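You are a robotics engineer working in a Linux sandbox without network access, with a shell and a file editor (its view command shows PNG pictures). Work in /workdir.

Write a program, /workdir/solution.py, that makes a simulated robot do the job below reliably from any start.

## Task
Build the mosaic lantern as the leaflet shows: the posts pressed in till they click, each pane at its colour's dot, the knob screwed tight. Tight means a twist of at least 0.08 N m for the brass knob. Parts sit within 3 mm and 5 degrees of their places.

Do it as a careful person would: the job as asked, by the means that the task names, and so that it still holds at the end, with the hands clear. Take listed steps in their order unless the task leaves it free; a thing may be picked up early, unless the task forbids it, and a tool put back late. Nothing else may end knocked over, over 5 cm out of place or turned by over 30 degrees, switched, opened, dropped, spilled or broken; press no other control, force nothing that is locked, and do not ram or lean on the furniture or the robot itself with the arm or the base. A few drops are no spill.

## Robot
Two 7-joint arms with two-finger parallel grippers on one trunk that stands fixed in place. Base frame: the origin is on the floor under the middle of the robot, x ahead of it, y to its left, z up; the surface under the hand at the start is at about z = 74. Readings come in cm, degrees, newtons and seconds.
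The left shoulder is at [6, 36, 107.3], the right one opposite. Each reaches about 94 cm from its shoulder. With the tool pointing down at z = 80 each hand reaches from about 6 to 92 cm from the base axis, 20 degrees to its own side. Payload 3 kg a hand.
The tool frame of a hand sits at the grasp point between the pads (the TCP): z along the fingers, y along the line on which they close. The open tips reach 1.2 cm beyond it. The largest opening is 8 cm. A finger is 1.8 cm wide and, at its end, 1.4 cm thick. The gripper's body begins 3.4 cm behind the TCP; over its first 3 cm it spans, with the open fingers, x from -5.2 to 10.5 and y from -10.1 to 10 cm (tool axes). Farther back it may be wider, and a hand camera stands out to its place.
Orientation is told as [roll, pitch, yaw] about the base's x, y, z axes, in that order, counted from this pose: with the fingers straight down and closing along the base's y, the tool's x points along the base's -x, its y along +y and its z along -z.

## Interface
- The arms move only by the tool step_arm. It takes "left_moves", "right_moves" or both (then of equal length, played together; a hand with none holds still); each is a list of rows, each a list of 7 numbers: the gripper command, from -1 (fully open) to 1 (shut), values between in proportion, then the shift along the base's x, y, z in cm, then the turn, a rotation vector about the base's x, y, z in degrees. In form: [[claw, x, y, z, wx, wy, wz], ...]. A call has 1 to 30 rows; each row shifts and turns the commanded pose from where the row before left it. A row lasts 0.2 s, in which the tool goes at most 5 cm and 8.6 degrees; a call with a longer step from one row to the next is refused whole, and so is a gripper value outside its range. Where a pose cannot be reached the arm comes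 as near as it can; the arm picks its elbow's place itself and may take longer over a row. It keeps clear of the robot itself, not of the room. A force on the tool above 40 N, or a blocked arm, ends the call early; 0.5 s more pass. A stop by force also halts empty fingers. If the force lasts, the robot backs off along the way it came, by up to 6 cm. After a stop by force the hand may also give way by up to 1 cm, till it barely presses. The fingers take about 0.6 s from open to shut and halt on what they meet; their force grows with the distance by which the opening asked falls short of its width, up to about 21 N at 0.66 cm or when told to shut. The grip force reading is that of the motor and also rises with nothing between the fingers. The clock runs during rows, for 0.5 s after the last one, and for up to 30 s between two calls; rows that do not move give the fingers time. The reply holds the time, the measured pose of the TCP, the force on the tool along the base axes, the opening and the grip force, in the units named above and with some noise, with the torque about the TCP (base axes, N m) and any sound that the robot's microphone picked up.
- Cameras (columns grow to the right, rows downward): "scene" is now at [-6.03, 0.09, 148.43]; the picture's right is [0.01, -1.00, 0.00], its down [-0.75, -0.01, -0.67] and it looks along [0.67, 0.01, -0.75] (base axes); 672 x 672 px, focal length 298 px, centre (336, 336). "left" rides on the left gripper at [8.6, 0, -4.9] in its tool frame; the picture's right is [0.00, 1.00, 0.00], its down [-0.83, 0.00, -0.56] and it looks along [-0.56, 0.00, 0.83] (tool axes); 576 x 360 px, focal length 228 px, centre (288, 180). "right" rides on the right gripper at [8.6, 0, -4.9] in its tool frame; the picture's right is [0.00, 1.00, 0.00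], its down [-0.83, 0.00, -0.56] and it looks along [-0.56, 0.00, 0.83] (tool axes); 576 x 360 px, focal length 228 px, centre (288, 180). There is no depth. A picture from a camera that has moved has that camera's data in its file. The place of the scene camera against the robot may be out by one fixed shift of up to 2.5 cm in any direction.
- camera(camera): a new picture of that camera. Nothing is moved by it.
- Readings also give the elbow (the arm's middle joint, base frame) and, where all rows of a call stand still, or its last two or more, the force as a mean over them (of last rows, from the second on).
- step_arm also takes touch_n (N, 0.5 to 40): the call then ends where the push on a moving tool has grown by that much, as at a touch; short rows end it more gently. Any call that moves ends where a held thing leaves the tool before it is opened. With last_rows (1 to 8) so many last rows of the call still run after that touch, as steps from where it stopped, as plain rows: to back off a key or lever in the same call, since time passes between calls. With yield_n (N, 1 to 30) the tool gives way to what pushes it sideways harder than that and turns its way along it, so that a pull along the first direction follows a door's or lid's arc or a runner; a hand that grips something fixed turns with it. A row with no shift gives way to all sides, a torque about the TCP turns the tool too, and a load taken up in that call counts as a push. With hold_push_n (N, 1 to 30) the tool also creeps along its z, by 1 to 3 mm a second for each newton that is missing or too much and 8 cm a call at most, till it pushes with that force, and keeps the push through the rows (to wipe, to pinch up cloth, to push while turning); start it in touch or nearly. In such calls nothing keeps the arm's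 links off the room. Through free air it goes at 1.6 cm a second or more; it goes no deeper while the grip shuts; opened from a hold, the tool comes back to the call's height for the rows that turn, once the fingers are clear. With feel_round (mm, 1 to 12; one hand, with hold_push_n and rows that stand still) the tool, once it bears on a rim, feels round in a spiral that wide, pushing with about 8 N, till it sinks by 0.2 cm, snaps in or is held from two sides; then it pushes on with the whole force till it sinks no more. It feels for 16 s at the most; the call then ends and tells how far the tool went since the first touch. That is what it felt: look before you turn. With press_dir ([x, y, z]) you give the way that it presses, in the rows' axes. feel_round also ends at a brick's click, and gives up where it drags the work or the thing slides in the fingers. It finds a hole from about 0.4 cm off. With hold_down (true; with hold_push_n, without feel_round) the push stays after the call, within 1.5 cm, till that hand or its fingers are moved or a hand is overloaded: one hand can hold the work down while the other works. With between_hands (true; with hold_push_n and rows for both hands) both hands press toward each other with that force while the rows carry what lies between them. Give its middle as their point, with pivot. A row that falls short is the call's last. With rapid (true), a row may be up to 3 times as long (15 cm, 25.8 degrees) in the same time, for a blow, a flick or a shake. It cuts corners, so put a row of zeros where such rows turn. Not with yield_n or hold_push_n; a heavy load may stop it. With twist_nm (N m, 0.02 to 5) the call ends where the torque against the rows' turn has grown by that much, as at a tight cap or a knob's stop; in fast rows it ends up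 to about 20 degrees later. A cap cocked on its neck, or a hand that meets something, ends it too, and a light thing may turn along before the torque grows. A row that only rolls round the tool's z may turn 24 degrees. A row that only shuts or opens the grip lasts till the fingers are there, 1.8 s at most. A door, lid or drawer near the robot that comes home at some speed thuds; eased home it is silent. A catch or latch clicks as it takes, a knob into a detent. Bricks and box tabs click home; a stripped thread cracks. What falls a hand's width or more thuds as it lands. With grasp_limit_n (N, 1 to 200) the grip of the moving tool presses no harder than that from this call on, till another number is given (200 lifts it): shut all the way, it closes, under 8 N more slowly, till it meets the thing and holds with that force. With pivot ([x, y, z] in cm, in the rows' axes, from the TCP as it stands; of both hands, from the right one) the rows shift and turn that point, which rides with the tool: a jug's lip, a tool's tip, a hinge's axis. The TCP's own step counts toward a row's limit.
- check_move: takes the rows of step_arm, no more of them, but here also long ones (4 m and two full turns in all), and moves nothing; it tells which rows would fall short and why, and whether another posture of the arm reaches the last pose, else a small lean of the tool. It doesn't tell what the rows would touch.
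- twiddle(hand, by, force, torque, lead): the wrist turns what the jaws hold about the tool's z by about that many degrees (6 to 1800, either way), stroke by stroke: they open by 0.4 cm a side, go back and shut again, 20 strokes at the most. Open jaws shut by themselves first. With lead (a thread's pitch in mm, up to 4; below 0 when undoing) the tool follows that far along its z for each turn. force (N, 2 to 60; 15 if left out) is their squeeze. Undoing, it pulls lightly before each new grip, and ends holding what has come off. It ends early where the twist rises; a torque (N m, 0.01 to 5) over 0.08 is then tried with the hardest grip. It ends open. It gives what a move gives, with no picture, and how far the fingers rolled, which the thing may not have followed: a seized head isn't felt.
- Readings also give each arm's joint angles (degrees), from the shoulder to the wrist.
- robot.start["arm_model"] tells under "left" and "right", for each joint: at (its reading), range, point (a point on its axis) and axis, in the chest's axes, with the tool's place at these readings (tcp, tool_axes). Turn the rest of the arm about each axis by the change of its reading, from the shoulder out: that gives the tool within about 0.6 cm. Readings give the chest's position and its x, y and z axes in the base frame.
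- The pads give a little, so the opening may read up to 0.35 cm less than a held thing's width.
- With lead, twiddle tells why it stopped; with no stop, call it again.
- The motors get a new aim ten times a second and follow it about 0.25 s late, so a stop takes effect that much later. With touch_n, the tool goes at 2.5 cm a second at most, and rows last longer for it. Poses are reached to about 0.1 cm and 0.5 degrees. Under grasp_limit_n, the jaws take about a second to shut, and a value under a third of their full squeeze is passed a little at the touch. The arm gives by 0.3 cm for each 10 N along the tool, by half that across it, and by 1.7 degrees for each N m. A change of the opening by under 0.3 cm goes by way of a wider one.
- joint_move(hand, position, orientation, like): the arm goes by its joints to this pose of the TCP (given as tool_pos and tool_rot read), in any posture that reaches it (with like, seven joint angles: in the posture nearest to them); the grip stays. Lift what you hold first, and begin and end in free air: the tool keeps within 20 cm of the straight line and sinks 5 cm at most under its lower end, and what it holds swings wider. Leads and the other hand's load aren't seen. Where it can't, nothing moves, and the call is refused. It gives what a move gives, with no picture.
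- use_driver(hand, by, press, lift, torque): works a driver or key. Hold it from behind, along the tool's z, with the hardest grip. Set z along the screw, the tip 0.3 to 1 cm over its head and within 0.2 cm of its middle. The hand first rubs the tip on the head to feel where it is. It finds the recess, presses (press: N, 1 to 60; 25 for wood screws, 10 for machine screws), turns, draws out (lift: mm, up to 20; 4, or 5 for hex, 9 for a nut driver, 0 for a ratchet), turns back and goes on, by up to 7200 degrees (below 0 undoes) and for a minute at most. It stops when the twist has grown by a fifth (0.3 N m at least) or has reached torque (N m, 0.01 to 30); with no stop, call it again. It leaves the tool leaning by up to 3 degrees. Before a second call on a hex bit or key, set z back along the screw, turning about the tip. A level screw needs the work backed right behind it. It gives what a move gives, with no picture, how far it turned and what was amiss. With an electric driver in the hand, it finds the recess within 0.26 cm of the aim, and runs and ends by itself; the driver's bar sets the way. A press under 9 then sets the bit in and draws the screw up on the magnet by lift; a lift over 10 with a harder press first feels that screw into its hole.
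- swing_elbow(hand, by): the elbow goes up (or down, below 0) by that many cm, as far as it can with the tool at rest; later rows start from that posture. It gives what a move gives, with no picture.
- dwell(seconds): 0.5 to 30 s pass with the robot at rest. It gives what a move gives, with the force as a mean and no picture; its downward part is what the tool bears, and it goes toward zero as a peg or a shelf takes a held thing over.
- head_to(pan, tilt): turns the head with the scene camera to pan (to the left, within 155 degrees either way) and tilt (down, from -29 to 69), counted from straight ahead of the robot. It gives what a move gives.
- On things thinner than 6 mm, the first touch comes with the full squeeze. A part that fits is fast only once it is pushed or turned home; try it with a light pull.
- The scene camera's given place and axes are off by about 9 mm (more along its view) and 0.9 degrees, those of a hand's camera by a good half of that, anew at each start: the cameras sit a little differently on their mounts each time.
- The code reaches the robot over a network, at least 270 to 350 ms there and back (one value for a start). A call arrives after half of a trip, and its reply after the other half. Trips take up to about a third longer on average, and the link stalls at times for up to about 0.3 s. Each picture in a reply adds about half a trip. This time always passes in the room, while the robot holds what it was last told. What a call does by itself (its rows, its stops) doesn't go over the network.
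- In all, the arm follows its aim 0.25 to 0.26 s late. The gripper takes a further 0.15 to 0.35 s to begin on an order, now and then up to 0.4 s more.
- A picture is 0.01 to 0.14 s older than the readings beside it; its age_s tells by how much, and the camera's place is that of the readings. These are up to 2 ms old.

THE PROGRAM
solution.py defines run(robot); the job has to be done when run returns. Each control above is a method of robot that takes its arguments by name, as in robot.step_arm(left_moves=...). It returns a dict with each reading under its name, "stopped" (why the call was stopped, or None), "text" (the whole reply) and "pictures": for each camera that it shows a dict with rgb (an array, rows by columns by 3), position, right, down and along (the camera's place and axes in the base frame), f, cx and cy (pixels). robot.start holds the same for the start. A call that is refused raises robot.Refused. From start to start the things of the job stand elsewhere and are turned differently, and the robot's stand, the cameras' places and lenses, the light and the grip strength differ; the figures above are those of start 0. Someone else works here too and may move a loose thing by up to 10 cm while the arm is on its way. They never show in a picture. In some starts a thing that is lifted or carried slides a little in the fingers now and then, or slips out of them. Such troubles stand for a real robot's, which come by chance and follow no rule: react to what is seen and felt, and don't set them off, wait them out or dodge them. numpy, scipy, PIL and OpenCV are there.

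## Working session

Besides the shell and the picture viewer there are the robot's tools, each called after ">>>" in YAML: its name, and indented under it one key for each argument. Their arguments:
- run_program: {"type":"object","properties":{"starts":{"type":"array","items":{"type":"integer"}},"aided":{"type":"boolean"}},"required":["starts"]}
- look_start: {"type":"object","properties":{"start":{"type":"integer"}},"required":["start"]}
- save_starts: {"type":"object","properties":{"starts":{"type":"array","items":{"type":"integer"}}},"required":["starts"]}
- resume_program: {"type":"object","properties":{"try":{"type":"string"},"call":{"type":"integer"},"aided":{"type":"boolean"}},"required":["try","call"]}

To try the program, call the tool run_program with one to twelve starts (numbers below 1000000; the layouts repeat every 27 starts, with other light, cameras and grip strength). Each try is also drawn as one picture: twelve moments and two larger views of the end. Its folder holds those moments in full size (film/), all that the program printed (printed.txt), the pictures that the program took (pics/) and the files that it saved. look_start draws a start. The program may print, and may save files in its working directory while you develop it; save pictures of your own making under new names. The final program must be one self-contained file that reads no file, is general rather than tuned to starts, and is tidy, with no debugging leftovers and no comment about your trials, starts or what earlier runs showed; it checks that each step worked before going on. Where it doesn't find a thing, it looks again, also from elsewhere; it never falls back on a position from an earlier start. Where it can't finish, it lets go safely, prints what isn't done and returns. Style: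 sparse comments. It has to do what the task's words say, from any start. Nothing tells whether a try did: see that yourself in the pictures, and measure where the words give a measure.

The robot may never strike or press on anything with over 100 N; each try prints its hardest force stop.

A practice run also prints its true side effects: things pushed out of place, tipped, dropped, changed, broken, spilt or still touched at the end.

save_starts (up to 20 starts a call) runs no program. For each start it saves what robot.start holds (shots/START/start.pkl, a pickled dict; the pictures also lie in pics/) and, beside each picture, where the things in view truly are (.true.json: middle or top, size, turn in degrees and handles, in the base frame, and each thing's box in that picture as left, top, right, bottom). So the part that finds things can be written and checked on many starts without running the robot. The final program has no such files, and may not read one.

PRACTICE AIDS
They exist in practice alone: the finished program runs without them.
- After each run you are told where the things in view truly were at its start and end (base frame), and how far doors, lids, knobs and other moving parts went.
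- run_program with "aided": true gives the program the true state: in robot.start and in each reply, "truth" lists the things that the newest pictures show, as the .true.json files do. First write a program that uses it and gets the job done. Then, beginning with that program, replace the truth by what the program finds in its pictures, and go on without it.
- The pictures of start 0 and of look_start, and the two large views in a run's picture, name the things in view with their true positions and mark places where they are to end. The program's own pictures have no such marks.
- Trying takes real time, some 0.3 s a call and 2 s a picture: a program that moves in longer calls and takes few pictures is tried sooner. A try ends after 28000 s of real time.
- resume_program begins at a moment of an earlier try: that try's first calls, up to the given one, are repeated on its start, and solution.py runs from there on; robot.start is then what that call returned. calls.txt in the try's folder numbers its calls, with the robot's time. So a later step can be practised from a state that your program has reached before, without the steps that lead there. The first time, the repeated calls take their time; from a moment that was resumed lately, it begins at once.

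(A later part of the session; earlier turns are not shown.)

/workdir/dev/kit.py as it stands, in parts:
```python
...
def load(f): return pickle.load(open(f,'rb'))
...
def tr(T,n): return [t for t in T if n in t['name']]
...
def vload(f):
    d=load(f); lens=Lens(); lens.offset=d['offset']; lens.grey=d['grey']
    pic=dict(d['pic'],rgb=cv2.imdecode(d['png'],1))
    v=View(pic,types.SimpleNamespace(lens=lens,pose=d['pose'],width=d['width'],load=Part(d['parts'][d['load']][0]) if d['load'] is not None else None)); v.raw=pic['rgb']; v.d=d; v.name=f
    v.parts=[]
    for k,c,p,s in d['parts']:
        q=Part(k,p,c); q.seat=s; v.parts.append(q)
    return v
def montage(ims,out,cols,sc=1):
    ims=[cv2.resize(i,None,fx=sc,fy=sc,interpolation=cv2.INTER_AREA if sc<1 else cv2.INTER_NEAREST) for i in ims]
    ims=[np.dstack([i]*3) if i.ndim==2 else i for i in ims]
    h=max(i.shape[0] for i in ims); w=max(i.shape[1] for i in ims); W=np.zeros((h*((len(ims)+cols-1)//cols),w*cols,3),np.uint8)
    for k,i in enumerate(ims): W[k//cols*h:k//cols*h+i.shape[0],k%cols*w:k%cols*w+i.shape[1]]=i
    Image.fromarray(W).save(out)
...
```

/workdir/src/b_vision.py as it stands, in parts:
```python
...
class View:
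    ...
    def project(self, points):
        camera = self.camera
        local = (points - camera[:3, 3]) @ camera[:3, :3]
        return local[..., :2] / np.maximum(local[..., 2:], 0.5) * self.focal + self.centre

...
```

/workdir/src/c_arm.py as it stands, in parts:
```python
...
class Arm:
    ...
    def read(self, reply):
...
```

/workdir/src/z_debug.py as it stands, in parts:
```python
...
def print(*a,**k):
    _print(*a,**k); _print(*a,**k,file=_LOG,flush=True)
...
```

>>> run_program:
  starts: [48,49,50,51,52,53,54,55]
  aided: true

```text
start 48: the program ran to its end; ended at 1573 s after 615 calls; force stops 0; side effects: none; picture: runs/038_start48/film.png
truly, at the start (base frame, cm): lantern base middle [78.4, 2.7, 74.9], turned -86.0 degrees; pillar candle middle [61.0, 5.9, 77.3], turned 81.0 degrees; lantern roof middle [83.0, -14.8, 77.2], turned -90.0 degrees; yellow mosaic pane middle [85.8, 33.5, 79.4], turned 2.0 degrees; green mosaic pane middle [85.7, 37.1, 79.4], turned 2.0 degrees; purple mosaic pane middle [86.0, 29.9, 79.4], turned 2.0 degrees; yellow mosaic pane middle [86.2, 22.7, 79.4], turned 2.0 degrees; green mosaic pane middle [86.4, 19.1, 79.4], turned 2.0 degrees; purple mosaic pane middle [86.1, 26.3, 79.4], turned 2.0 degrees; brass knob middle [62.9, -25.4, 75.3], turned -107.0 degrees; brass post middle [71.9, 32.0, 79.8], turned -111.0 degrees; brass post middle [70.1, 27.3, 79.8], turned -111.0 degrees; brass post middle [68.3, 22.6, 79.8], turned -111.0 degrees; brass post middle [76.5, 30.2, 79.8], turned -111.0 degrees; brass post middle [74.8, 25.5, 79.8], turned -111.0 degrees; brass post middle [73.0, 20.8, 79.8], turned -111.0 degrees
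truly, at the end (base frame, cm): lantern base middle [68.2, 3.5, 74.9], turned -87.0 degrees; pillar candle middle [68.1, 3.5, 77.9], turned 59.0 degrees; lantern roof middle [68.1, 3.5, 87.4], turned -86.0 degrees; yellow mosaic pane middle [71.0, -0.8, 79.6], turned 33.0 degrees; green mosaic pane middle [73.4, 3.8, 79.6], turned -87.0 degrees; purple mosaic pane middle [65.8, -1.1, 79.6], turned -27.0 degrees; yellow mosaic pane middle [65.4, 7.9, 79.6], turned 33.0 degrees; green mosaic pane middle [63.0, 3.2, 79.6], turned -87.0 degrees; purple mosaic pane middle [70.6, 8.1, 79.6], turned -27.0 degrees; brass knob middle [68.1, 3.5, 91.2], turned -86.0 degrees; brass post middle [73.2, 6.7, 79.9], turned -133.0 degrees; brass post middle [68.5, -2.5, 79.9], turned -117.0 degrees; brass post middle [73.5, 0.8, 79.9], turned 19.0 degrees; brass post middle [62.8, 6.2, 79.9], turned -117.0 degrees; brass post middle [67.9, 9.5, 79.9], turned -103.0 degrees; brass post middle [63.1, 0.2, 79.9], turned -101.0 degrees
   DROP 100.3 candle row 4 at [76.  3. 98.]
Trouble: the candle slipped out of the fingers
   located 129.2 candle [74.3  3.  78.3] lean 0 in None
   DROP 210.3 post row 13 at [74.  1. 98.]
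Trouble: the post slipped out of the fingers
   located 259.7 post [77.4 -5.1 74.6] lean 90 in None
   plan post 4.4 right hand over slant 0 at [-0.8  0.   2. ]
   shown 300.8 post q0.72 [ 2.11 -0.07  0.77] ERR [ 0.01 -0.1  -0.1 ] tilt 0.2/0
   DROP 549.5 yellow pane row 6 at [83. 26. 98.]
Trouble: the yellow pane slipped out of the fingers
   located 599.4 yellow pane [83.5 26.5 80.7] lean 0 in None
   plan yellow pane 2.8 left keep slant 10 at [-0.  -0.   8.4]
Trouble: the yellow pane cannot be gripped
   located 648.1 yellow pane [83.5 26.8 80.8] lean 0 in None
   plan yellow pane 3.0 left keep slant 10 at [ 0.  -0.   8.4]
Trouble: the yellow pane cannot be gripped
   located 696.3 yellow pane [83.5 27.1 80.8] lean 0 in None
   plan yellow pane 3.1 left keep slant 10 at [-0.  -0.   8.4]
Trouble: the yellow pane cannot be gripped
   located 744.8 yellow pane [83.5 27.4 80.8] lean 0 in None
   plan yellow pane 3.2 left keep slant 10 at [-0.   0.   8.4]
Trouble: the yellow pane cannot be gripped
   located 795.1 yellow pane [83.4 27.5 80.8] lean 0 in None
   plan yellow pane 2.1 left keep slant 10 at [ 0.  -0.   8.4]
Trouble: the yellow pane cannot be gripped
   located 841.7 yellow pane [82.9 29.7 80.4] lean 23 in None
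   plan yellow pane 4.9 left keep slant 23 at [-0.  -0.   9.3]
   shown 887.2 yellow pane q0.60 [0.   0.04 9.2 ] ERR [-0.08  0.03  0.02] tilt 0.3/0
   search 948.3 rack True [85.9 29.9 74. ] 
   search 969.0 rack True [85.9 29.8 74. ] 
Trouble: the yellow pane is not where it was seen
   located 1001.9 yellow pane [86.4 24.3 79.3] lean 0 in None
   plan yellow pane 3.2 left keep slant 20 at [0.  0.  8.4]
   shown 1047.5 yellow pane q0.63 [ 2.94 -0.01  7.8 ] ERR [-0.09 -0.01 -0.01] tilt 0.7/0
   held 1134.3 green pane True q0.88 [-0.   -0.04 -2.34] ERR [-0.11  0.01 -0.34] tilt 0.2/0
The lantern is built.

start 49: the program ran to its end; ended at 1207 s after 473 calls; force stops 0; side effects: none; picture: runs/038_start49/film.png
truly, at the start (base frame, cm): lantern base middle [76.7, -8.3, 74.9], turned -73.0 degrees; pillar candle middle [60.7, -18.7, 77.3], turned -55.0 degrees; lantern roof middle [79.4, -25.4, 77.2], turned -90.0 degrees; yellow mosaic pane middle [82.9, 21.3, 79.4], turned 0.0 degrees; green mosaic pane middle [82.9, 24.9, 79.4], turned 0.0 degrees; purple mosaic pane middle [82.9, 17.7, 79.4], turned 0.0 degrees; yellow mosaic pane middle [82.9, 10.5, 79.4], turned 0.0 degrees; green mosaic pane middle [82.9, 6.9, 79.4], turned 0.0 degrees; purple mosaic pane middle [82.9, 14.1, 79.4], turned 0.0 degrees; brass knob middle [60.3, -26.4, 75.3], turned -160.0 degrees; brass post middle [63.7, 20.6, 79.8], turned -101.0 degrees; brass post middle [62.8, 15.7, 79.8], turned -101.0 degrees; brass post middle [61.8, 10.7, 79.8], turned -101.0 degrees; brass post middle [68.6, 19.6, 79.8], turned -101.0 degrees; brass post middle [67.7, 14.7, 79.8], turned -101.0 degrees; brass post middle [66.8, 9.8, 79.8], turned -101.0 degrees
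truly, at the end (base frame, cm): lantern base middle [64.6, -2.2, 74.9], turned -69.0 degrees; pillar candle middle [64.5, -2.2, 77.9], turned 124.0 degrees; lantern roof middle [64.6, -2.3, 87.4], turned -67.0 degrees; yellow mosaic pane middle [68.7, -5.5, 79.6], turned 51.0 degrees; green mosaic pane middle [69.5, -0.4, 79.6], turned -69.0 degrees; purple mosaic pane middle [63.8, -7.4, 79.6], turned -8.0 degrees; yellow mosaic pane middle [60.6, 1.0, 79.6], turned 51.0 degrees; green mosaic pane middle [59.7, -4.1, 79.6], turned -69.0 degrees; purple mosaic pane middle [65.4, 2.9, 79.6], turned -8.0 degrees; brass knob middle [64.6, -2.3, 91.2], turned -137.0 degrees; brass post middle [70.5, -3.2, 79.9], turned -99.0 degrees; brass post middle [66.8, -7.8, 79.9], turned -128.0 degrees; brass post middle [68.4, 2.4, 79.9], turned -179.0 degrees; brass post middle [60.8, -6.9, 79.9], turned -99.0 degrees; brass post middle [62.5, 3.4, 79.9], turned -99.0 degrees; brass post middle [58.7, -1.3, 79.9], turned -174.0 degrees
   DROP 98.9 candle row 5 at [77. -8. 89.]
Trouble: the candle slipped out of the fingers
   located 150.3 candle [ 83.5 -15.6  75.9] lean 90 in None
   plan candle 8.2 right put down slant 25 at [-0.8  0.2  2.8]
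   located 218.2 candle [ 59.5 -17.9  76.5] lean 0 in None
   DROP 365.4 post row 5 at [66.  7. 98.]
Trouble: the post slipped out of the fingers
   located 388.4 post [67.9  4.8 76.4] lean 90 in None
   plan post 9.5 left hand over slant 18 at [-1.  -0.3  2.7]
   shown 431.6 post q0.70 [2.68 0.02 1.53] ERR [-0.04 -0.   -0.08] tilt 0.5/0
   DROP 802.7 purple pane row 17 at [ 62. -10.  98.]
Trouble: the purple pane slipped out of the fingers
   located 832.1 purple pane [62.2 -8.8 78.9] lean 12 in None
   plan purple pane 5.3 left keep slant 15 at [-0.5  0.   9.2]
   shown 878.9 purple pane q0.59 [-0.94  0.09  9.04] ERR [0.03 0.1  0.04] tilt 1.3/0
The lantern is built.

start 50: the program ran to its end; ended at 1301 s after 568 calls; force stops 0; side effects: none; picture: runs/038_start50/film.png
truly, at the start (base frame, cm): lantern base middle [75.6, 1.6, 74.9], turned -99.0 degrees; pillar candle middle [57.8, 4.1, 77.3], turned -131.0 degrees; lantern roof middle [70.4, -21.6, 77.2], turned -72.0 degrees; yellow mosaic pane middle [82.9, 28.4, 79.4], turned 0.0 degrees; green mosaic pane middle [82.9, 32.0, 79.4], turned 0.0 degrees; purple mosaic pane middle [82.9, 24.8, 79.4], turned 0.0 degrees; yellow mosaic pane middle [82.9, 17.6, 79.4], turned 0.0 degrees; green mosaic pane middle [82.9, 14.0, 79.4], turned 0.0 degrees; purple mosaic pane middle [82.9, 21.2, 79.4], turned 0.0 degrees; brass knob middle [60.7, -34.7, 75.3], turned 47.0 degrees; brass post middle [61.3, 28.1, 79.8], turned -77.0 degrees; brass post middle [62.4, 23.2, 79.8], turned -77.0 degrees; brass post middle [63.6, 18.3, 79.8], turned -77.0 degrees; brass post middle [66.2, 29.2, 79.8], turned -77.0 degrees; brass post middle [67.3, 24.3, 79.8], turned -77.0 degrees; brass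 post middle [68.4, 19.4, 79.8], turned -77.0 degrees
truly, at the end (base frame, cm): lantern base middle [68.3, 3.3, 74.9], turned -96.0 degrees; pillar candle middle [68.2, 3.3, 77.9], turned -149.0 degrees; lantern roof middle [68.3, 3.3, 87.4], turned -35.0 degrees; yellow mosaic pane middle [70.4, -1.5, 79.6], turned 24.0 degrees; green mosaic pane middle [73.5, 2.8, 79.6], turned -96.0 degrees; purple mosaic pane middle [71.3, 7.5, 79.6], turned -36.0 degrees; yellow mosaic pane middle [66.2, 8.0, 79.6], turned 24.0 degrees; green mosaic pane middle [63.1, 3.8, 79.6], turned -96.0 degrees; purple mosaic pane middle [65.2, -0.9, 79.6], turned -36.0 degrees; brass knob middle [68.3, 3.3, 91.2], turned 57.0 degrees; brass post middle [73.1, -0.2, 79.9], turned 20.0 degrees; brass post middle [73.8, 5.7, 79.9], turned -96.0 degrees; brass post middle [67.7, -2.7, 79.9], turned -111.0 degrees; brass post middle [68.9, 9.3, 79.9], turned -81.0 degrees; brass post middle [62.8, 0.9, 79.9], turned -96.0 degrees; brass post middle [63.5, 6.8, 79.9], turned -82.0 degrees
   search 90.9 candle True [62.7 -1.3 74. ] ERR [-0.04  0.07  0.  ] tilt 0.0/0
   DROP 108.0 candle row 3 at [63. -1. 95.]
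Trouble: the candle slipped out of the fingers
   located 131.3 candle [62.7 -1.4 76.5] lean 0 in None
   DROP 211.6 post row 14 at [73. -0. 98.]
Trouble: the post slipped out of the fingers
   located 263.5 post [76.8 -5.9 74.6] lean 90 in None
   plan post 6.5 right hand over slant 0 at [-1.1  0.   2. ]
   shown 311.3 post q0.73 [2.13 0.02 0.98] ERR [-0.01 -0.03 -0.12] tilt 0.7/0
   DROP 829.9 purple pane row 14 at [61. -1. 98.]
Trouble: the purple pane slipped out of the fingers
   located 857.8 purple pane [57.3 -5.9 74.2] lean 90 in None
   plan purple pane 4.8 right hand over slant 0 at [ 0.  -1.1  2. ]
   shown 900.7 purple pane q0.84 [1.98 0.04 1.08] ERR [ 0.03 -0.04  0.01] tilt 0.8/179
The lantern is built.

start 51: the program ran to its end; ended at 1139 s after 525 calls; force stops 0; side effects: wl knob on the floor; picture: runs/038_start51/film.png
truly, at the start (base frame, cm): lantern base middle [66.0, -0.3, 74.9], turned 64.0 degrees; pillar candle middle [61.1, 16.9, 77.3], turned -131.0 degrees; lantern roof middle [74.3, -17.0, 77.2], turned -132.0 degrees; yellow mosaic pane middle [82.9, 35.4, 79.4], turned 0.0 degrees; green mosaic pane middle [82.9, 39.0, 79.4], turned 0.0 degrees; purple mosaic pane middle [82.9, 31.8, 79.4], turned 0.0 degrees; yellow mosaic pane middle [82.9, 24.6, 79.4], turned 0.0 degrees; green mosaic pane middle [82.9, 21.0, 79.4], turned 0.0 degrees; purple mosaic pane middle [82.9, 28.2, 79.4], turned 0.0 degrees; brass knob middle [58.2, -11.7, 75.3], turned 118.0 degrees; brass post middle [64.1, 30.1, 79.8], turned -78.0 degrees; brass post middle [65.2, 25.2, 79.8], turned -78.0 degrees; brass post middle [66.2, 20.3, 79.8], turned -78.0 degrees; brass post middle [69.0, 31.1, 79.8], turned -78.0 degrees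; brass post middle [70.1, 26.3, 79.8], turned -78.0 degrees; brass post middle [71.1, 21.4, 79.8], turned -78.0 degrees
truly, at the end (base frame, cm): lantern base middle [66.1, -0.2, 74.9], turned 65.0 degrees; lantern roof middle [66.2, -0.2, 87.4], turned -116.0 degrees; yellow mosaic pane middle [66.5, -5.4, 79.6], turned 5.0 degrees; yellow mosaic pane middle [65.7, 5.0, 79.6], turned 5.0 degrees; green mosaic pane middle [61.5, 2.0, 79.6], turned 64.0 degrees; purple mosaic pane middle [61.9, -3.2, 79.6], turned -55.0 degrees; brass post middle [69.5, -5.1, 79.9], turned -86.0 degrees; brass post middle [63.6, -5.6, 79.9], turned -115.0 degrees; brass post middle [68.7, 5.2, 79.9], turned -85.0 degrees; brass post middle [60.2, -0.7, 79.9], turned -62.0 degrees; brass post middle [62.7, 4.8, 79.9], turned -85.0 degrees; lamp lens middle [59.9, -53.3, 74.9], turned -90.0 degrees; lithium cell middle [68.9, -40.3, 75.9], turned 90.0 degrees; lithium cell middle [68.9, -44.5, 75.9], turned -90.0 degrees; lithium cell middle [68.9, -36.1, 75.9], turned -90.0 degrees; lamp lens middle [59.9, -58.8, 74.9], turned -90.0 degrees
   DROP 269.4 post row 2 at [70. 26. 95.]
Trouble: the post slipped out of the fingers
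   located 314.7 post [70.1 26.3 79.9] lean 0 in holder
   DROP 597.9 green pane row 4 at [82. 20. 98.]
Trouble: the green pane slipped out of the fingers
   located 621.0 green pane [82.6 15.3 75.2] lean 78 in None
   located 691.6 green pane [82.6 15.1 75.2] lean 76 in None
   located 766.0 green pane [82.6 15.3 75.2] lean 78 in None
   plan green pane 9.8 left hand over slant 2 at [-0.  -1.1  0.8]
   shown 806.2 green pane q0.78 [ 0.9  -0.03  0.97] ERR [ 0.02 -0.    0.07] tilt 2.4/1
   DROP 916.0 knob row 10 at [66. -0. 98.]
Trouble: the knob slipped out of the fingers
Trouble: the knob is nowhere on the mat
Not fitted: knob

start 52: the program ran to its end; ended at 1297 s after 521 calls; force stops 0; side effects: none; picture: runs/038_start52/film.png
truly, at the start (base frame, cm): lantern base middle [75.4, 6.8, 74.9], turned -91.0 degrees; pillar candle middle [60.4, -4.2, 77.3], turned 93.0 degrees; lantern roof middle [81.3, -13.0, 77.2], turned -112.0 degrees; yellow mosaic pane middle [82.9, 35.4, 79.4], turned 0.0 degrees; green mosaic pane middle [82.9, 39.0, 79.4], turned 0.0 degrees; purple mosaic pane middle [82.9, 31.8, 79.4], turned 0.0 degrees; yellow mosaic pane middle [82.9, 24.6, 79.4], turned 0.0 degrees; green mosaic pane middle [82.9, 21.0, 79.4], turned 0.0 degrees; purple mosaic pane middle [82.9, 28.2, 79.4], turned 0.0 degrees; brass knob middle [59.6, -13.6, 75.3], turned 142.0 degrees; brass post middle [58.3, 28.0, 79.8], turned -58.0 degrees; brass post middle [61.0, 23.8, 79.8], turned -58.0 degrees; brass post middle [63.7, 19.5, 79.8], turned -58.0 degrees; brass post middle [62.5, 30.7, 79.8], turned -58.0 degrees; brass post middle [65.2, 26.4, 79.8], turned -58.0 degrees; brass post middle [67.9, 22.2, 79.8], turned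 -58.0 degrees
truly, at the end (base frame, cm): lantern base middle [68.1, 3.9, 74.9], turned -94.0 degrees; pillar candle middle [68.1, 3.9, 77.9], turned 94.0 degrees; lantern roof middle [68.1, 3.9, 87.4], turned -92.0 degrees; yellow mosaic pane middle [70.3, -0.8, 79.6], turned 26.0 degrees; green mosaic pane middle [73.2, 3.5, 79.6], turned -94.0 degrees; purple mosaic pane middle [70.9, 8.2, 79.6], turned -34.0 degrees; yellow mosaic pane middle [65.7, 8.5, 79.6], turned 26.0 degrees; green mosaic pane middle [62.9, 4.3, 79.6], turned -94.0 degrees; purple mosaic pane middle [65.1, -0.4, 79.6], turned -34.0 degrees; brass knob middle [68.1, 3.9, 91.2], turned 152.0 degrees; brass post middle [73.0, 0.5, 79.9], turned -79.0 degrees; brass post middle [73.5, 6.5, 79.9], turned -64.0 degrees; brass post middle [68.5, 9.9, 79.9], turned 167.0 degrees; brass post middle [67.6, -2.1, 79.9], turned -79.0 degrees; brass post middle [62.7, 1.3, 79.9], turned -79.0 degrees; brass post middle [63.1, 7.2, 79.9], turned -65.0 degrees
   DROP 93.6 candle row 4 at [75.  7. 89.]
Trouble: the candle slipped out of the fingers
   located 119.6 candle [75.5  2.1 77.7] lean 90 in None
   plan candle 3.8 right put down slant 30 at [0.  0.  3.5]
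   DROP 361.3 post row 0 at [69. 10. 95.]
Trouble: the post slipped out of the fingers
   located 409.7 post [73.9 16.8 74.6] lean 90 in None
   plan post 7.0 left hand over slant 0 at [-0.8 -0.   3.5]
Trouble: the post slipped out of the fingers
   located 453.0 post [73.8 16.6 74.6] lean 90 in None
   plan post 7.2 left hand over slant 0 at [-0.8 -0.   3.5]
   shown 504.0 post q0.78 [3.68 0.02 0.81] ERR [-0.03  0.01 -0.19] tilt 0.4/0
   DROP 804.7 green pane row 4 at [81. 20. 98.]
Trouble: the green pane slipped out of the fingers
   located 854.0 green pane [81.8 21.  79.8] lean 15 in None
   plan green pane 2.1 left keep slant 5 at [-0.   0.   8.4]
   shown 901.0 green pane q0.68 [-1.51  0.01  8.24] ERR [-0.06  0.03  0.01] tilt 0.1/0
The lantern is built.

start 53: the program ran to its end; ended at 1328 s after 596 calls; force stops 0; side effects: none; picture: runs/038_start53/film.png
truly, at the start (base frame, cm): lantern base middle [76.4, -5.5, 74.9], turned -93.0 degrees; pillar candle middle [59.2, -9.9, 77.3], turned -79.0 degrees; lantern roof middle [77.4, -28.7, 77.2], turned -103.0 degrees; yellow mosaic pane middle [82.9, 21.3, 79.4], turned 0.0 degrees; green mosaic pane middle [82.9, 24.9, 79.4], turned 0.0 degrees; purple mosaic pane middle [82.9, 17.7, 79.4], turned 0.0 degrees; yellow mosaic pane middle [82.9, 10.5, 79.4], turned 0.0 degrees; green mosaic pane middle [82.9, 6.9, 79.4], turned 0.0 degrees; purple mosaic pane middle [82.9, 14.1, 79.4], turned 0.0 degrees; brass knob middle [59.5, -26.9, 75.3], turned 142.0 degrees; brass post middle [60.9, 15.2, 79.8], turned -68.0 degrees; brass post middle [62.8, 10.6, 79.8], turned -68.0 degrees; brass post middle [64.6, 5.9, 79.8], turned -68.0 degrees; brass post middle [65.6, 17.1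, 79.8], turned -68.0 degrees; brass post middle [67.4, 12.4, 79.8], turned -68.0 degrees; brass post middle [69.3, 7.8, 79.8], turned -68.0 degrees
truly, at the end (base frame, cm): lantern base middle [61.6, -6.5, 74.9], turned -93.0 degrees; pillar candle middle [61.4, -6.5, 77.9], turned -81.0 degrees; lantern roof middle [61.5, -6.7, 87.4], turned -93.0 degrees; yellow mosaic pane middle [63.9, -11.2, 79.6], turned 27.0 degrees; purple mosaic pane middle [58.7, -10.9, 79.6], turned -32.0 degrees; yellow mosaic pane middle [59.1, -1.9, 79.6], turned 27.0 degrees; green mosaic pane middle [56.4, -6.3, 79.6], turned -93.0 degrees; brass knob middle [55.7, 46.1, 75.3], turned 111.0 degrees; brass post middle [66.6, -9.8, 79.9], turned -72.0 degrees; brass post middle [61.3, -12.5, 79.9], turned -63.0 degrees; brass post middle [61.8, -0.5, 79.9], turned -77.0 degrees; brass post middle [66.9, -3.8, 79.9], turned -93.0 degrees; brass post middle [56.2, -9.3, 79.9], turned -62.0 degrees; brass post middle [56.5, -3.3, 79.9], turned -64.0 degrees; fan rotor middle [64.9, 46.7, 75.0], turned -90.0 degrees; fan motor middle [61.4, 57.6, 75.7], turned -90.0 degrees
   DROP 150.4 post row 3 at [ 67. -10.  88.]
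Trouble: the post slipped out of the fingers
   located 176.9 post [66.6 -9.7 79.2] lean 0 in None
   plan post 1.0 right keep slant 0 at [-0.  0.  8.]
   shown 213.8 post q0.74 [0.07 0.02 7.27] ERR [-0.02 -0.07 -0.02] tilt 0.6/0
   DROP 528.5 green pane row 2 at [83. 25. 95.]
Trouble: the green pane slipped out of the fingers
   located 577.2 green pane [77.  29.  74.2] lean 90 in None
   plan green pane 5.0 left hand over slant 0 at [ 0.  -1.1  2. ]
   shown 622.8 green pane q0.85 [ 2.06 -0.05  1.17] ERR [ 0.   -0.02 -0.08] tilt 0.7/180
   DROP 897.0 knob row 13 at [62. -6. 98.]
Trouble: the knob slipped out of the fingers
   located 942.2 knob [59.  10.2 75.4] lean 164 in None
   plan knob None
   dragged 970.5 knob [-2.67 10.67  0.  ]
   located 1010.4 knob [58.8 11.8 75.3] lean 137 in None
   plan knob None
   dragged 1036.0 knob [-2.07  8.76  0.  ]
   located 1052.9 knob [56.7 20.1 75.4] lean 0 in None
!!STOP 1112.7 screw<fit_knob the grip shut on nothing
!!STOP 1115.0 screw<fit_knob the jaws are shut, and hold nothing
Trouble: the knob is not screwed tight
Trouble: the knob is nowhere on the mat
Not fitted: knob

start 54: the program ran to its end; ended at 1247 s after 520 calls; force stops 0; side effects: none; picture: runs/038_start54/film.png
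truly, at the start (base frame, cm): lantern base middle [74.0, -8.1, 74.9], turned -100.0 degrees; pillar candle middle [64.9, -31.8, 77.3], turned 14.0 degrees; lantern roof middle [79.4, -25.4, 77.2], turned -90.0 degrees; yellow mosaic pane middle [82.9, 21.3, 79.4], turned 0.0 degrees; green mosaic pane middle [82.9, 24.9, 79.4], turned 0.0 degrees; purple mosaic pane middle [82.9, 17.7, 79.4], turned 0.0 degrees; yellow mosaic pane middle [82.9, 10.5, 79.4], turned 0.0 degrees; green mosaic pane middle [82.9, 6.9, 79.4], turned 0.0 degrees; purple mosaic pane middle [82.9, 14.1, 79.4], turned 0.0 degrees; brass knob middle [62.4, -15.0, 75.3], turned 48.0 degrees; brass post middle [63.8, 21.9, 79.8], turned -54.0 degrees; brass post middle [66.7, 17.9, 79.8], turned -54.0 degrees; brass post middle [69.6, 13.8, 79.8], turned -54.0 degrees; brass post middle [67.8, 24.8, 79.8], turned -54.0 degrees; brass post middle [70.7, 20.8, 79.8], turned -54.0 degrees; brass post middle [73.7, 16.7, 79.8], turned -54.0 degrees
truly, at the end (base frame, cm): lantern base middle [66.2, -0.4, 74.9], turned -97.0 degrees; pillar candle middle [66.1, -0.3, 77.9], turned 27.0 degrees; lantern roof middle [66.2, -0.3, 87.4], turned -96.0 degrees; yellow mosaic pane middle [68.3, -5.1, 79.6], turned 23.0 degrees; green mosaic pane middle [71.3, -0.9, 79.6], turned -97.0 degrees; purple mosaic pane middle [69.3, 3.8, 79.6], turned 143.0 degrees; yellow mosaic pane middle [64.1, 4.4, 79.6], turned 23.0 degrees; green mosaic pane middle [61.0, 0.2, 79.6], turned -96.0 degrees; purple mosaic pane middle [63.1, -4.6, 79.6], turned -36.0 degrees; brass knob middle [66.2, -0.3, 91.2], turned 42.0 degrees; brass post middle [71.0, -4.0, 79.9], turned -67.0 degrees; brass post middle [65.5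, -6.3, 79.9], turned -82.0 degrees; brass post middle [60.7, -2.8, 79.9], turned -96.0 degrees; brass post middle [71.7, 2.0, 79.9], turned 124.0 degrees; brass post middle [66.9, 5.6, 79.9], turned -51.0 degrees; brass post middle [61.4, 3.2, 79.9], turned -67.0 degrees
   DROP 95.7 candle row 0 at [ 69. -10.  98.]
Trouble: the candle slipped out of the fingers
   located 119.2 candle [ 68.9 -10.1  78.3] lean 0 in None
   DROP 245.1 post row 2 at [72.  2. 90.]
Trouble: the post slipped out of the fingers
   located 269.4 post [72.4 -2.6 76.4] lean 90 in None
   plan post 7.7 left hand over slant 15 at [-0.  0.  2.]
   shown 311.0 post q0.64 [2.07 0.04 0.02] ERR [-0.07  0.06 -0.15] tilt 0.7/0
   DROP 711.6 purple pane row 2 at [83. 18. 95.]
Trouble: the purple pane slipped out of the fingers
   located 760.0 purple pane [83.7 17.8 79.6] lean 10 in None
   plan purple pane 2.1 left keep slant 20 at [ 0.  -0.   8.4]
   shown 804.4 purple pane q0.67 [4.24 0.03 7.09] ERR [ 0.02  0.07 -0.01] tilt 0.2/0
Trouble: the purple pane cannot be brought to its place
   located 850.1 purple pane [57.4 23.1 76.1] lean 90 in None
   plan purple pane 3.2 right hand over slant 1 at [0. 0. 2.]
   shown 896.7 purple pane q0.70 [ 1.99 -0.04 -0.09] ERR [ 0.01 -0.07  0.06] tilt 0.9/179
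The lantern is built.

start 55: the program ran to its end; ended at 1373 s after 562 calls; force stops 0; side effects: none; picture: runs/038_start55/film.png
truly, at the start (base frame, cm): lantern base middle [76.9, -1.7, 74.9], turned -84.0 degrees; pillar candle middle [69.2, -27.8, 77.3], turned 46.0 degrees; lantern roof middle [79.4, -18.4, 77.2], turned -90.0 degrees; yellow mosaic pane middle [82.9, 28.4, 79.4], turned 0.0 degrees; green mosaic pane middle [82.9, 32.0, 79.4], turned 0.0 degrees; purple mosaic pane middle [82.9, 24.8, 79.4], turned 0.0 degrees; yellow mosaic pane middle [82.9, 17.6, 79.4], turned 0.0 degrees; green mosaic pane middle [82.9, 14.0, 79.4], turned 0.0 degrees; purple mosaic pane middle [82.9, 21.2, 79.4], turned 0.0 degrees; brass knob middle [72.4, -32.9, 75.3], turned 115.0 degrees; brass post middle [67.7, 23.1, 79.8], turned -113.0 degrees; brass post middle [65.7, 18.5, 79.8], turned -113.0 degrees; brass post middle [63.7, 13.9, 79.8], turned -113.0 degrees; brass post middle [72.3, 21.1, 79.8], turned -113.0 degrees; brass post middle [70.3, 16.5, 79.8], turned -113.0 degrees; brass post middle [68.3, 11.9, 79.8], turned -113.0 degrees
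truly, at the end (base frame, cm): lantern base middle [66.2, 0.0, 74.9], turned -80.0 degrees; pillar candle middle [66.1, 0.0, 77.9], turned 67.0 degrees; lantern roof middle [66.1, 0.0, 87.4], turned -80.0 degrees; yellow mosaic pane middle [69.5, -3.9, 79.6], turned 41.0 degrees; green mosaic pane middle [61.0, -0.9, 79.6], turned 100.0 degrees; purple mosaic pane middle [64.4, -4.9, 79.6], turned -20.0 degrees; yellow mosaic pane middle [62.8, 4.0, 79.6], turned 40.0 degrees; green mosaic pane middle [71.3, 0.9, 79.6], turned -80.0 degrees; purple mosaic pane middle [67.9, 4.9, 79.6], turned -20.0 degrees; brass knob middle [66.1, 0.0, 91.2], turned 101.0 degrees; brass post middle [70.8, 3.9, 79.9], turned 44.0 degrees; brass post middle [67.2, -5.9, 79.9], turned -110.0 degrees; brass post middle [71.8, -2.0, 79.9], turned -125.0 degrees; brass post middle [60.5, 2.1, 79.9], turned -110.0 degrees; brass post middle [65.1, 5.9, 79.9], turned -110.0 degrees; brass post middle [61.6, -3.8, 79.9], turned -109.0 degrees
   DROP 228.7 post row 11 at [70.  2. 98.]
Trouble: the post slipped out of the fingers
   located 277.2 post [71.9 -7.  75.7] lean 104 in None
   plan post 9.3 right hand over slant 24 at [-1.1  0.   3.7]
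   shown 323.1 post q0.82 [3.7  0.   1.71] ERR [-0.01 -0.03 -0.18] tilt 0.3/0
   DROP 592.7 green pane row 5 at [81. 27. 98.]
Trouble: the green pane slipped out of the fingers
   located 640.8 green pane [82.  28.5 79. ] lean 37 in None
   located 715.1 green pane [82.  28.4 78.8] lean 51 in None
   plan green pane 9.9 left hand over slant 30 at [0.  0.  3.5]
Trouble: the green pane cannot be gripped
   located 754.3 green pane [81.8 27.9 78.3] lean 44 in None
Trouble: the purple pane cannot be got at
   located 780.3 purple pane [82.9 24.6 79.4] lean 5 in rack
   located 804.4 green pane [82.  28.4 78.9] lean 52 in None
   plan green pane 9.6 left hand over slant 29 at [0.  0.  3.5]
Trouble: the green pane cannot be gripped
   located 878.2 green pane [82.  28.6 78.9] lean 51 in None
   plan green pane 7.8 left hand over slant 39 at [0.  0.  3.5]
   shown 918.4 green pane q0.82 [ 3.45  0.02 -0.26] ERR [-0.04  0.08 -0.07] tilt 0.7/0
   DROP 1116.0 knob row 12 at [ 69. -14.  98.]
Trouble: the knob slipped out of the fingers
   located 1161.8 knob [ 68.9 -13.1  75.4] lean 0 in None
The lantern is built.
```

```bash
cd /workdir; f=runs/038_start53/log.txt; n=$(grep -n "DROP.*knob" $f | cut -d: -f1); sed -n "$n,\$p" $f | grep -v "circle\|overview\|settle<\|see .* holder\|see .* rack" | cut -c1-190 | head -60
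```

```text
   DROP 897.0 knob row 13 at [62. -6. 98.]
903.2 r _play<travel<views_from<set_on_stud p[61.56, -6.52, 97.83] r[-0.4, 0.5, 27.3] F[0.3, 0.4, -0.1] M[0.13, -0.11, 0.1] T[0.0, 0.01, -0.01] w0.02 j4 105.8 j7 12.9 
904.6 r _play<jaws<let_go<check_load p[61.56, -6.52, 97.83] r[-0.4, 0.5, 27.3] F[-0.6, 0.3, -0.3] M[-0.11, -0.02, -0.22] T[0.03, -0.02, 0.0] w2.41 j4 105.8 j7 12.9 
Trouble: the knob slipped out of the fingers
   fallen 919.3 knob q0.68 n4 [59.  10.3 75.3] in None ERR [ 0.18 -0.   -0.04] tilt 39.5/162
   fallen 942.2 knob q0.79 n4 [59.  10.2 75.4] in None ERR [-0.01  0.04  0.09] tilt 164.3/162
   located 942.2 knob [59.  10.2 75.4] lean 164 in None
   plan knob None
   plan knob None
   plan knob 4.4 left put down slant 30 at [-0.7  0.   2. ]
   plan knob 4.4 left put down slant 30 at [-0.7  0.   2. ]
   plan knob 4.4 left put down slant 30 at [-0.7  0.   2. ]
   plan knob 5.5 left put down slant 30 at [-0.7  0.   2. ]
   plan knob None
   plan knob 4.5 left put down slant 30 at [-0.7  0.   2. ]
   plan knob 4.5 left put down slant 30 at [-0.7  0.   2. ]
   plan knob 4.5 left put down slant 30 at [-0.7  0.   2. ]
   plan knob None
   plan knob None
   plan knob None
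952.6 l _play<get_clear<drag<rescue p[60.84, 11.9, 97.42] r[-0.1, 0.1, -140.9] F[-0.3, -0.1, 0.3] M T[0.02, 0.02, 0.0] w7.99 j4 113.7 j7 -107.2 
957.2 l _play<travel<drag<rescue p[59.04, 10.28, 84.23] r[0.4, 0.0, -30.0] F[-0.2, -0.8, -0.3] M[0.1, -0.22, -0.83] T[0.03, 0.0, 0.0] w0.0 j4 118.4 j7 7.1 
961.5 l _play<drag<rescue p[59.04, 10.12, 78.5] r[0.0, -0.2, -30.0] F[-0.8, 0.3, -0.3] M[0.0, 0.04, -0.18] T[-0.01, 0.04, -0.01] w0.0 j4 116.7 j7 10.2 
963.9 l _play<drag<rescue p[59.1, 10.14, 78.09] r[0.1, -0.2, -30.0] F[-0.7, 1.8, 4.1] M[-0.26, 0.77, 3.14] T[0.04, 0.01, -0.01] w0.0 j4 116.4 j7 10.4 
968.9 l _play<drag<rescue p[56.37, 20.79, 75.76] r[0.0, -0.2, -30.0] F[0.7, -0.5, 0.3] M[-0.06, -0.04, 0.15] T[-0.03, 0.0, 0.01] w0.0 j4 128.8 j7 3.3 
970.5 l _play<drag<rescue p[56.38, 20.76, 78.83] r[0.0, -0.2, -30.0] F[-0.2, 0.0, 0.4] M T[0.0, -0.02, -0.03] w0.0 j4 130.4 j7 1.4 
   dragged 970.5 knob [-2.67 10.67  0.  ]
   fallen 987.3 knob q0.77 n4 [58.8 11.8 75.3] in None ERR [-0.05  0.1  -0.05] tilt 132.7/131
   fallen 1010.4 knob q0.78 n4 [58.8 11.8 75.3] in None ERR [-0.04  0.05 -0.04] tilt 137.0/131
   located 1010.4 knob [58.8 11.8 75.3] lean 137 in None
   plan knob None
   plan knob None
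   plan knob None
   plan knob 4.9 right put down slant 20 at [-0.4  0.   1.7]
   plan knob 4.9 right put down slant 20 at [-0.4  0.   1.7]
   plan knob 4.9 right put down slant 20 at [-0.4  0.   1.7]
   plan knob 5.1 right put down slant 20 at [-0.4  0.   1.7]
   plan knob None
   plan knob 5.1 right put down slant 20 at [-0.4  0.   1.7]
   plan knob 5.6 right put down slant 20 at [-0.4  0.   1.7]
   plan knob None
   plan knob None
   plan knob None
1019.0 l _play<get_clear<drag<rescue p[60.65, 13.28, 97.56] r[-0.2, 0.0, -139.7] F[0.4, 0.0, -0.1] M T[0.0, -0.02, 0.01] w8.02 j4 115.4 j7 -109.2 
1023.6 l _play<travel<drag<rescue p[58.99, 11.82, 83.99] r[0.2, 0.1, -30.0] F[0.7, 0.0, 0.4] M[0.4, -0.18, -0.23] T[0.01, 0.0, 0.0] w0.0 j4 120.0 j7 4.1 
1027.6 l _play<drag<rescue p[58.66, 11.79, 78.41] r[-0.3, -0.1, -30.0] F[0.1, 1.0, -0.8] M[0.34, 0.03, 0.04] T[-0.06, -0.02, 0.01] w0.0 j4 119.1 j7 6.9 
1030.0 l _play<drag<rescue p[58.69, 11.8, 78.09] r[-0.2, -0.1, -29.9] F[-0.2, 0.0, 4.0] M[-0.44, 0.23, 3.18] T[0.0, 0.03, 0.01] w0.0 j4 118.9 j7 7.1 
1034.4 l _play<drag<rescue p[56.58, 20.56, 77.63] r[-0.4, -0.1, -30.0] F[-0.1, -0.6, 2.8] M[-0.68, -0.83, 3.08] T[-0.06, 0.0, 0.0] w0.0 j4 129.4 j7 -0.1 
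1036.0 l _play<drag<rescue p[56.57, 20.59, 80.54] r[-0.3, -0.1, -30.0] F[-0.3, -0.6, 1.0] M T[-0.02, -0.01, -0.02] w0.0 j4 130.6 j7 -1.7 
   dragged 1036.0 knob [-2.07  8.76  0.  ]
   fallen 1052.9 knob q0.62 n4 [56.7 20.1 75.4] in None ERR [-0.06  0.01  0.15] tilt 0.0/90
   located 1052.9 knob [56.7 20.1 75.4] lean 0 in None
1062.2 l _play<travel<use<reach_for p[48.04, 41.99, 103.9] r[0.1, -0.3, 0.1] F[-0.4, 0.5, 0.4] M[-0.14, 0.11, -0.02] T[-0.04, 0.01, 0.02] w7.96 j4 144.1 j7 -13.2 
1066.3 r _play<travel<reach_for<take p[56.7, 20.23, 97.27] r[-0.2, 0.2, 92.2] F[0.1, 0.4, -0.9] M T[-0.02, -0.01, -0.04] w7.95 j4 64.3 j7 -27.1 
1068.8 r _play<reach_for<take<_take p[56.86, 20.05, 81.81] r[-0.3, 0.1, 92.1] F[0.6, -0.6, 0.5] M[0.44, 0.39, -0.17] T[-0.02, 0.04, 0.0] w4.47 j4 67.1 j7 -24.7 
   PIC 106 reach_for
   see 1068.8 knob True q0.52 [-0.05  0.13 -0.  ] lean 0.0 ERR [-0.17  0.    0.15] tilt 0.0/90
1070.5 r _play<close_in<reach_for<take p[56.75, 20.25, 78.49] r[0.3, -0.4, 76.6] F[0.5, 0.4, -0.4] M T[0.02, -0.01, 0.02] w4.47 j4 65.5 j7 -10.3 
1072.8 r _play<close_in<reach_for<take p[56.68, 20.3, 75.63] r[0.3, 0.3, 77.1] F[0.3, -0.2, 0.0] M T[-0.01, 0.0, 0.0] w4.47 j4 62.7 j7 -11.1 
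1074.8 r _play<jaws<grip<take p[56.69, 20.29, 75.65] r[-0.1, 0.3, 77.1] F[0.4, -0.7, 0.4] M[0.17, 0.14, 0.21] T[0.01, -0.02, 0.01] w2.48 j4 63.0 j7 -10.8 
```

```bash
cd /workdir; f=runs/038_start48/log.txt; n=$(grep -n "located 599" $f | cut -d: -f1); sed -n "$((n-1)),$((n+14))p" $f | cut -c1-190; echo ...; n=$(grep -n "located 841" $f | cut -d: -f1); sed -n "$n,+90p" $f | grep "see \|search\|fallen\|weigh \|located" | cut -c1-150; f=runs/038_start55/log.txt; for t in 715 804; do n=$(grep -n "located $t" $f | cut -d: -f1); sed -n "$((n-1)),$((n+14))p" $f | grep -v "settle<\|plan" | cut -c1-190; done
```

```text
   fallen 599.4 yellow pane q0.66 n4 [83.5 26.5 80.7] in None ERR [-0.01  0.02 -0.08] tilt 0.0/5
   located 599.4 yellow pane [83.5 26.5 80.7] lean 0 in None
   plan yellow pane 2.8 left keep slant 10 at [-0.  -0.   8.4]
   plan yellow pane 2.8 left keep slant 10 at [-0.  -0.   8.4]
606.2 l _play<get_clear<rescue p[83.82, 28.86, 97.54] r[-0.3, 0.0, -122.2] F[0.3, 0.8, -0.7] M T[0.02, -0.01, -0.05] w7.95 j4 49.0 j7 -131.1 
611.5 l _play<travel<rescue p[81.99, 26.33, 92.84] r[0.2, -10.4, 8.4] F[0.2, 1.3, 0.1] M[-0.03, 0.3, -0.34] T[-0.03, -0.02, 0.01] w1.78 j4 75.7 j7 -9.8 
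615.4 l _play<rescue p[82.95, 26.38, 86.74] r[0.2, -9.8, 8.4] F[0.5, -0.5, 0.0] M[-0.03, -0.24, -0.17] T[0.04, 0.02, 0.04] w1.78 j4 71.8 j7 -9.5 
616.7 l _play<settle<rescue p[83.12, 26.48, 86.66] r[0.2, -9.8, 8.4] F[0.5, 1.2, -0.1] M T[-0.01, -0.01, -0.01] w1.78 j4 71.2 j7 -9.3 
620.2 l _play<rescue p[83.53, 26.43, 84.08] r[-0.2, -9.8, 8.5] F[-0.5, -0.2, 1.1] M[-0.01, 0.39, 0.01] T[0.03, 0.0, -0.02] w1.78 j4 69.1 j7 -9.2 
626.1 l _play<jaws<grip<rescue p[83.53, 26.44, 84.08] r[-0.2, -9.8, 8.2] F[0.1, 0.4, 0.9] M[0.04, 0.21, 0.09] T[0.05, -0.04, -0.09] w0.74 j4 69.1 j7 -9.4 
627.6 l _play<jaws<grip<rescue p[83.53, 26.43, 84.08] r[-0.2, -9.8, 8.7] F[0.8, 0.1, -0.3] M[-0.11, 0.08, -0.31] T[-0.01, 0.0, -0.01] w1.77 j4 69.1 j7 -8.8 
630.3 l _play<rescue p[81.98, 26.27, 92.95] r[0.1, -10.0, 8.2] F[-0.6, -0.5, -0.3] M[-0.02, -0.27, 0.22] T[0.02, 0.0, 0.04] w1.77 j4 75.2 j7 -9.9 
Trouble: the yellow pane cannot be gripped
631.6 l _play<get_clear<circle<locate p[82.0, 26.37, 97.5] r[0.2, -10.1, 8.2] F[0.4, -0.3, 0.5] M T[0.0, 0.02, 0.0] w1.77 j4 73.8 j7 -9.0 
635.1 l _play<travel<look_at<circle p[82.35, 24.24, 89.97] r[-0.2, 0.0, 62.9] F[-0.1, -0.1, -0.7] M[0.03, 0.07, -0.84] T[0.01, -0.02, -0.02] w7.96 j4 59.0 j7 50.4 
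   PIC 59 circle
...
   located 841.7 yellow pane [82.9 29.7 80.4] lean 23 in None
   weigh yellow pane 0.18
   see 940.2 rack False q0.26 [0. 0. 0.] lean 0.0 
   see 940.2 yellow pane False q0.26 [0. 0. 0.] lean 0.7 ERR [-0.11 -0.49 -0.  ] tilt 0.7/3
   search 948.3 rack True [85.9 29.9 74. ] 
   see 960.7 rack False q0.25 [0. 0. 0.] lean 0.0 
   see 960.7 yellow pane False q0.25 [0. 0. 0.] lean 0.7 ERR [-0.06 -0.26 -0.  ] tilt 0.7/3
   search 969.0 rack True [85.9 29.8 74. ] 
   see 982.8 rack False q0.26 [0. 0. 0.] lean 0.0 
   see 982.8 yellow pane False q0.26 [0. 0. 0.] lean 0.7 ERR [-0.03 -0.18 -0.  ] tilt 0.7/3
   fallen 715.1 green pane q0.72 n4 [82.  28.4 78.8] in None ERR [ 0.15  0.05 -0.21] tilt 50.8/52
   located 715.1 green pane [82.  28.4 78.8] lean 51 in None
720.4 l _play<get_clear<rescue p[83.32, 30.63, 97.55] r[-0.1, 0.0, -120.5] F[0.3, 0.2, 0.4] M T[0.02, 0.02, -0.02] w7.93 j4 54.2 j7 -131.4 
724.0 l _play<travel<rescue p[82.97, 30.9, 97.45] r[2.2, 10.7, -44.6] F[-0.1, 0.2, -0.3] M T[0.0, 0.0, 0.0] w5.64 j4 30.7 j7 -49.3 left hand out of reach, approached as far as the arm can: r
725.9 l _play<travel<rescue p[82.93, 30.96, 87.43] r[2.2, 10.7, -44.6] F[0.2, -0.6, 0.3] M[0.07, -0.49, -0.69] T[-0.01, 0.02, 0.02] w5.64 j4 44.5 j7 -52.5 
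727.5 l _play<rescue p[82.8, 30.71, 86.96] r[2.6, 12.1, -30.8] F[0.1, -0.4, 0.6] M T[-0.05, -0.01, 0.03] w5.64 j4 25.3 j7 -33.4 left hand out of reach, approached as far as the arm can: row 
735.2 l _play<rescue p[82.15, 30.35, 86.54] r[3.3, 13.0, -21.8] F[0.5, -0.7, -0.1] M T[-0.02, -0.02, -0.04] w5.64 j4 25.8 j7 -24.4 left hand out of reach, approached as far as the arm can: r
736.5 l _play<rescue p[82.14, 30.37, 86.52] r[3.3, 13.0, -21.8] F[0.3, 0.2, -0.7] M[-0.27, 0.19, -0.19] T[0.01, -0.03, 0.02] w5.64 j4 25.8 j7 -24.5 
   fallen 804.4 green pane q0.79 n4 [82.  28.4 78.9] in None ERR [ 0.15  0.03 -0.14] tilt 51.7/52
   located 804.4 green pane [82.  28.4 78.9] lean 52 in None
809.8 l _play<get_clear<rescue p[83.06, 30.02, 97.41] r[0.0, 0.1, -121.0] F[0.9, -1.1, -0.7] M T[-0.02, 0.0, -0.03] w7.94 j4 55.9 j7 -131.3 
813.3 l _play<travel<rescue p[82.75, 30.79, 97.4] r[2.2, 11.0, -41.2] F[-1.4, 0.0, -0.4] M T[-0.02, 0.02, 0.01] w5.62 j4 26.2 j7 -44.6 left hand out of reach, approached as far as the arm ca
815.1 l _play<travel<rescue p[82.77, 30.72, 87.59] r[2.2, 11.0, -41.2] F[0.0, -0.3, 0.3] M[0.31, 0.31, -0.54] T[0.03, -0.01, 0.03] w5.62 j4 43.1 j7 -49.0 
816.8 l _play<rescue p[82.47, 30.47, 87.01] r[2.6, 12.5, -27.7] F[-0.9, -1.0, 0.3] M T[0.03, -0.02, -0.01] w5.62 j4 23.0 j7 -29.5 left hand out of reach, approached as far as the arm can: ro
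825.6 l _play<rescue p[81.12, 29.92, 85.82] r[3.5, 14.0, -4.2] F[1.3, 0.2, -0.2] M T[-0.04, -0.03, 0.01] w5.62 j4 23.5 j7 -6.3 left hand out of reach, approached as far as the arm can: row 6
826.7 l _play<rescue p[81.13, 29.91, 85.84] r[3.5, 13.9, -4.2] F[-0.3, 0.1, 0.0] M[-0.04, 0.01, 0.24] T[0.01, 0.05, 0.0] w5.62 j4 23.5 j7 -6.4 
```

```bash
cd /workdir; ls runs/038_start53/v*.pkl | sed -n '80,110p' | xargs -n1 basename | tr '\n' ' '; cat > /tmp/t.py <<'E'
exec(open('/workdir/dev/full.py').read())
ims=[]
fs=sorted(glob.glob('runs/038_start53/v*_circle.pkl'))
for grp in ([f for f in fs if 935>load(f)['t']>920][:4],[f for f in fs if 1012>load(f)['t']>990][:4],[f for f in fs if 1054>load(f)['t']>1037],sorted(glob.glob('runs/038_start55/v*_circle.pkl'))[-4:]):
    for f in grp:
        v=vload(f); t=tr(v.d['truth'],'knob')
        if not t: continue
        c=v.project(np.array(t[0]['centre'])).astype(int); im=cv2.warpAffine(v.raw,np.float32([[5,0,-5*c[0]+120],[0,5,-5*c[1]+120]]),(240,240),flags=cv2.INTER_CUBIC)[::-1,::-1]; ims.append(im)
    print(t)
montage(ims,'/tmp/a.png',8)
E
python /tmp/t.py
```

```text
v080_inspect.pkl v081_straighten.pkl v082_reach_for.pkl v083_inspect.pkl v084_fit_roof.pkl v085_reach_for.pkl v086_circle.pkl v087_circle.pkl v088_circle.pkl v089_circle.pkl v090_circle.pkl v091_circle.pkl v092_circle.pkl v093_circle.pkl v094_circle.pkl v095_circle.pkl v096_circle.pkl v097_circle.pkl v098_circle.pkl v099_circle.pkl v100_circle.pkl v101_circle.pkl v102_circle.pkl v103_circle.pkl v104_circle.pkl v105_circle.pkl v106_reach_for.pkl v107_set_on_stud.pkl v108_circle.pkl v109_circle.pkl v110_circle.pkl [{'name': 'brass knob', 'centre': [59.0, 10.2, 75.3], 'size': [2.5, 2.5, 2.7], 'yaw': 54.0, 'tilt': 162, 'foot_top_z': [73.5, 77.2]}]
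[{'name': 'brass knob', 'centre': [58.7, 11.8, 75.3], 'size': [2.5, 2.5, 2.7], 'yaw': 44.0, 'tilt': 131, 'foot_top_z': [73.1, 77.6]}]
[{'name': 'brass knob', 'centre': [56.7, 20.1, 75.2], 'size': [2.5, 2.5, 2.7], 'yaw': 11.0, 'tilt': 90, 'foot_top_z': [73.4, 77.0]}]
[{'name': 'brass knob', 'centre': [68.9, -13.1, 75.3], 'size': [2.5, 2.5, 2.7], 'yaw': 121.0, 'tilt': 0, 'foot_top_z': [74.0, 76.7]}]
```

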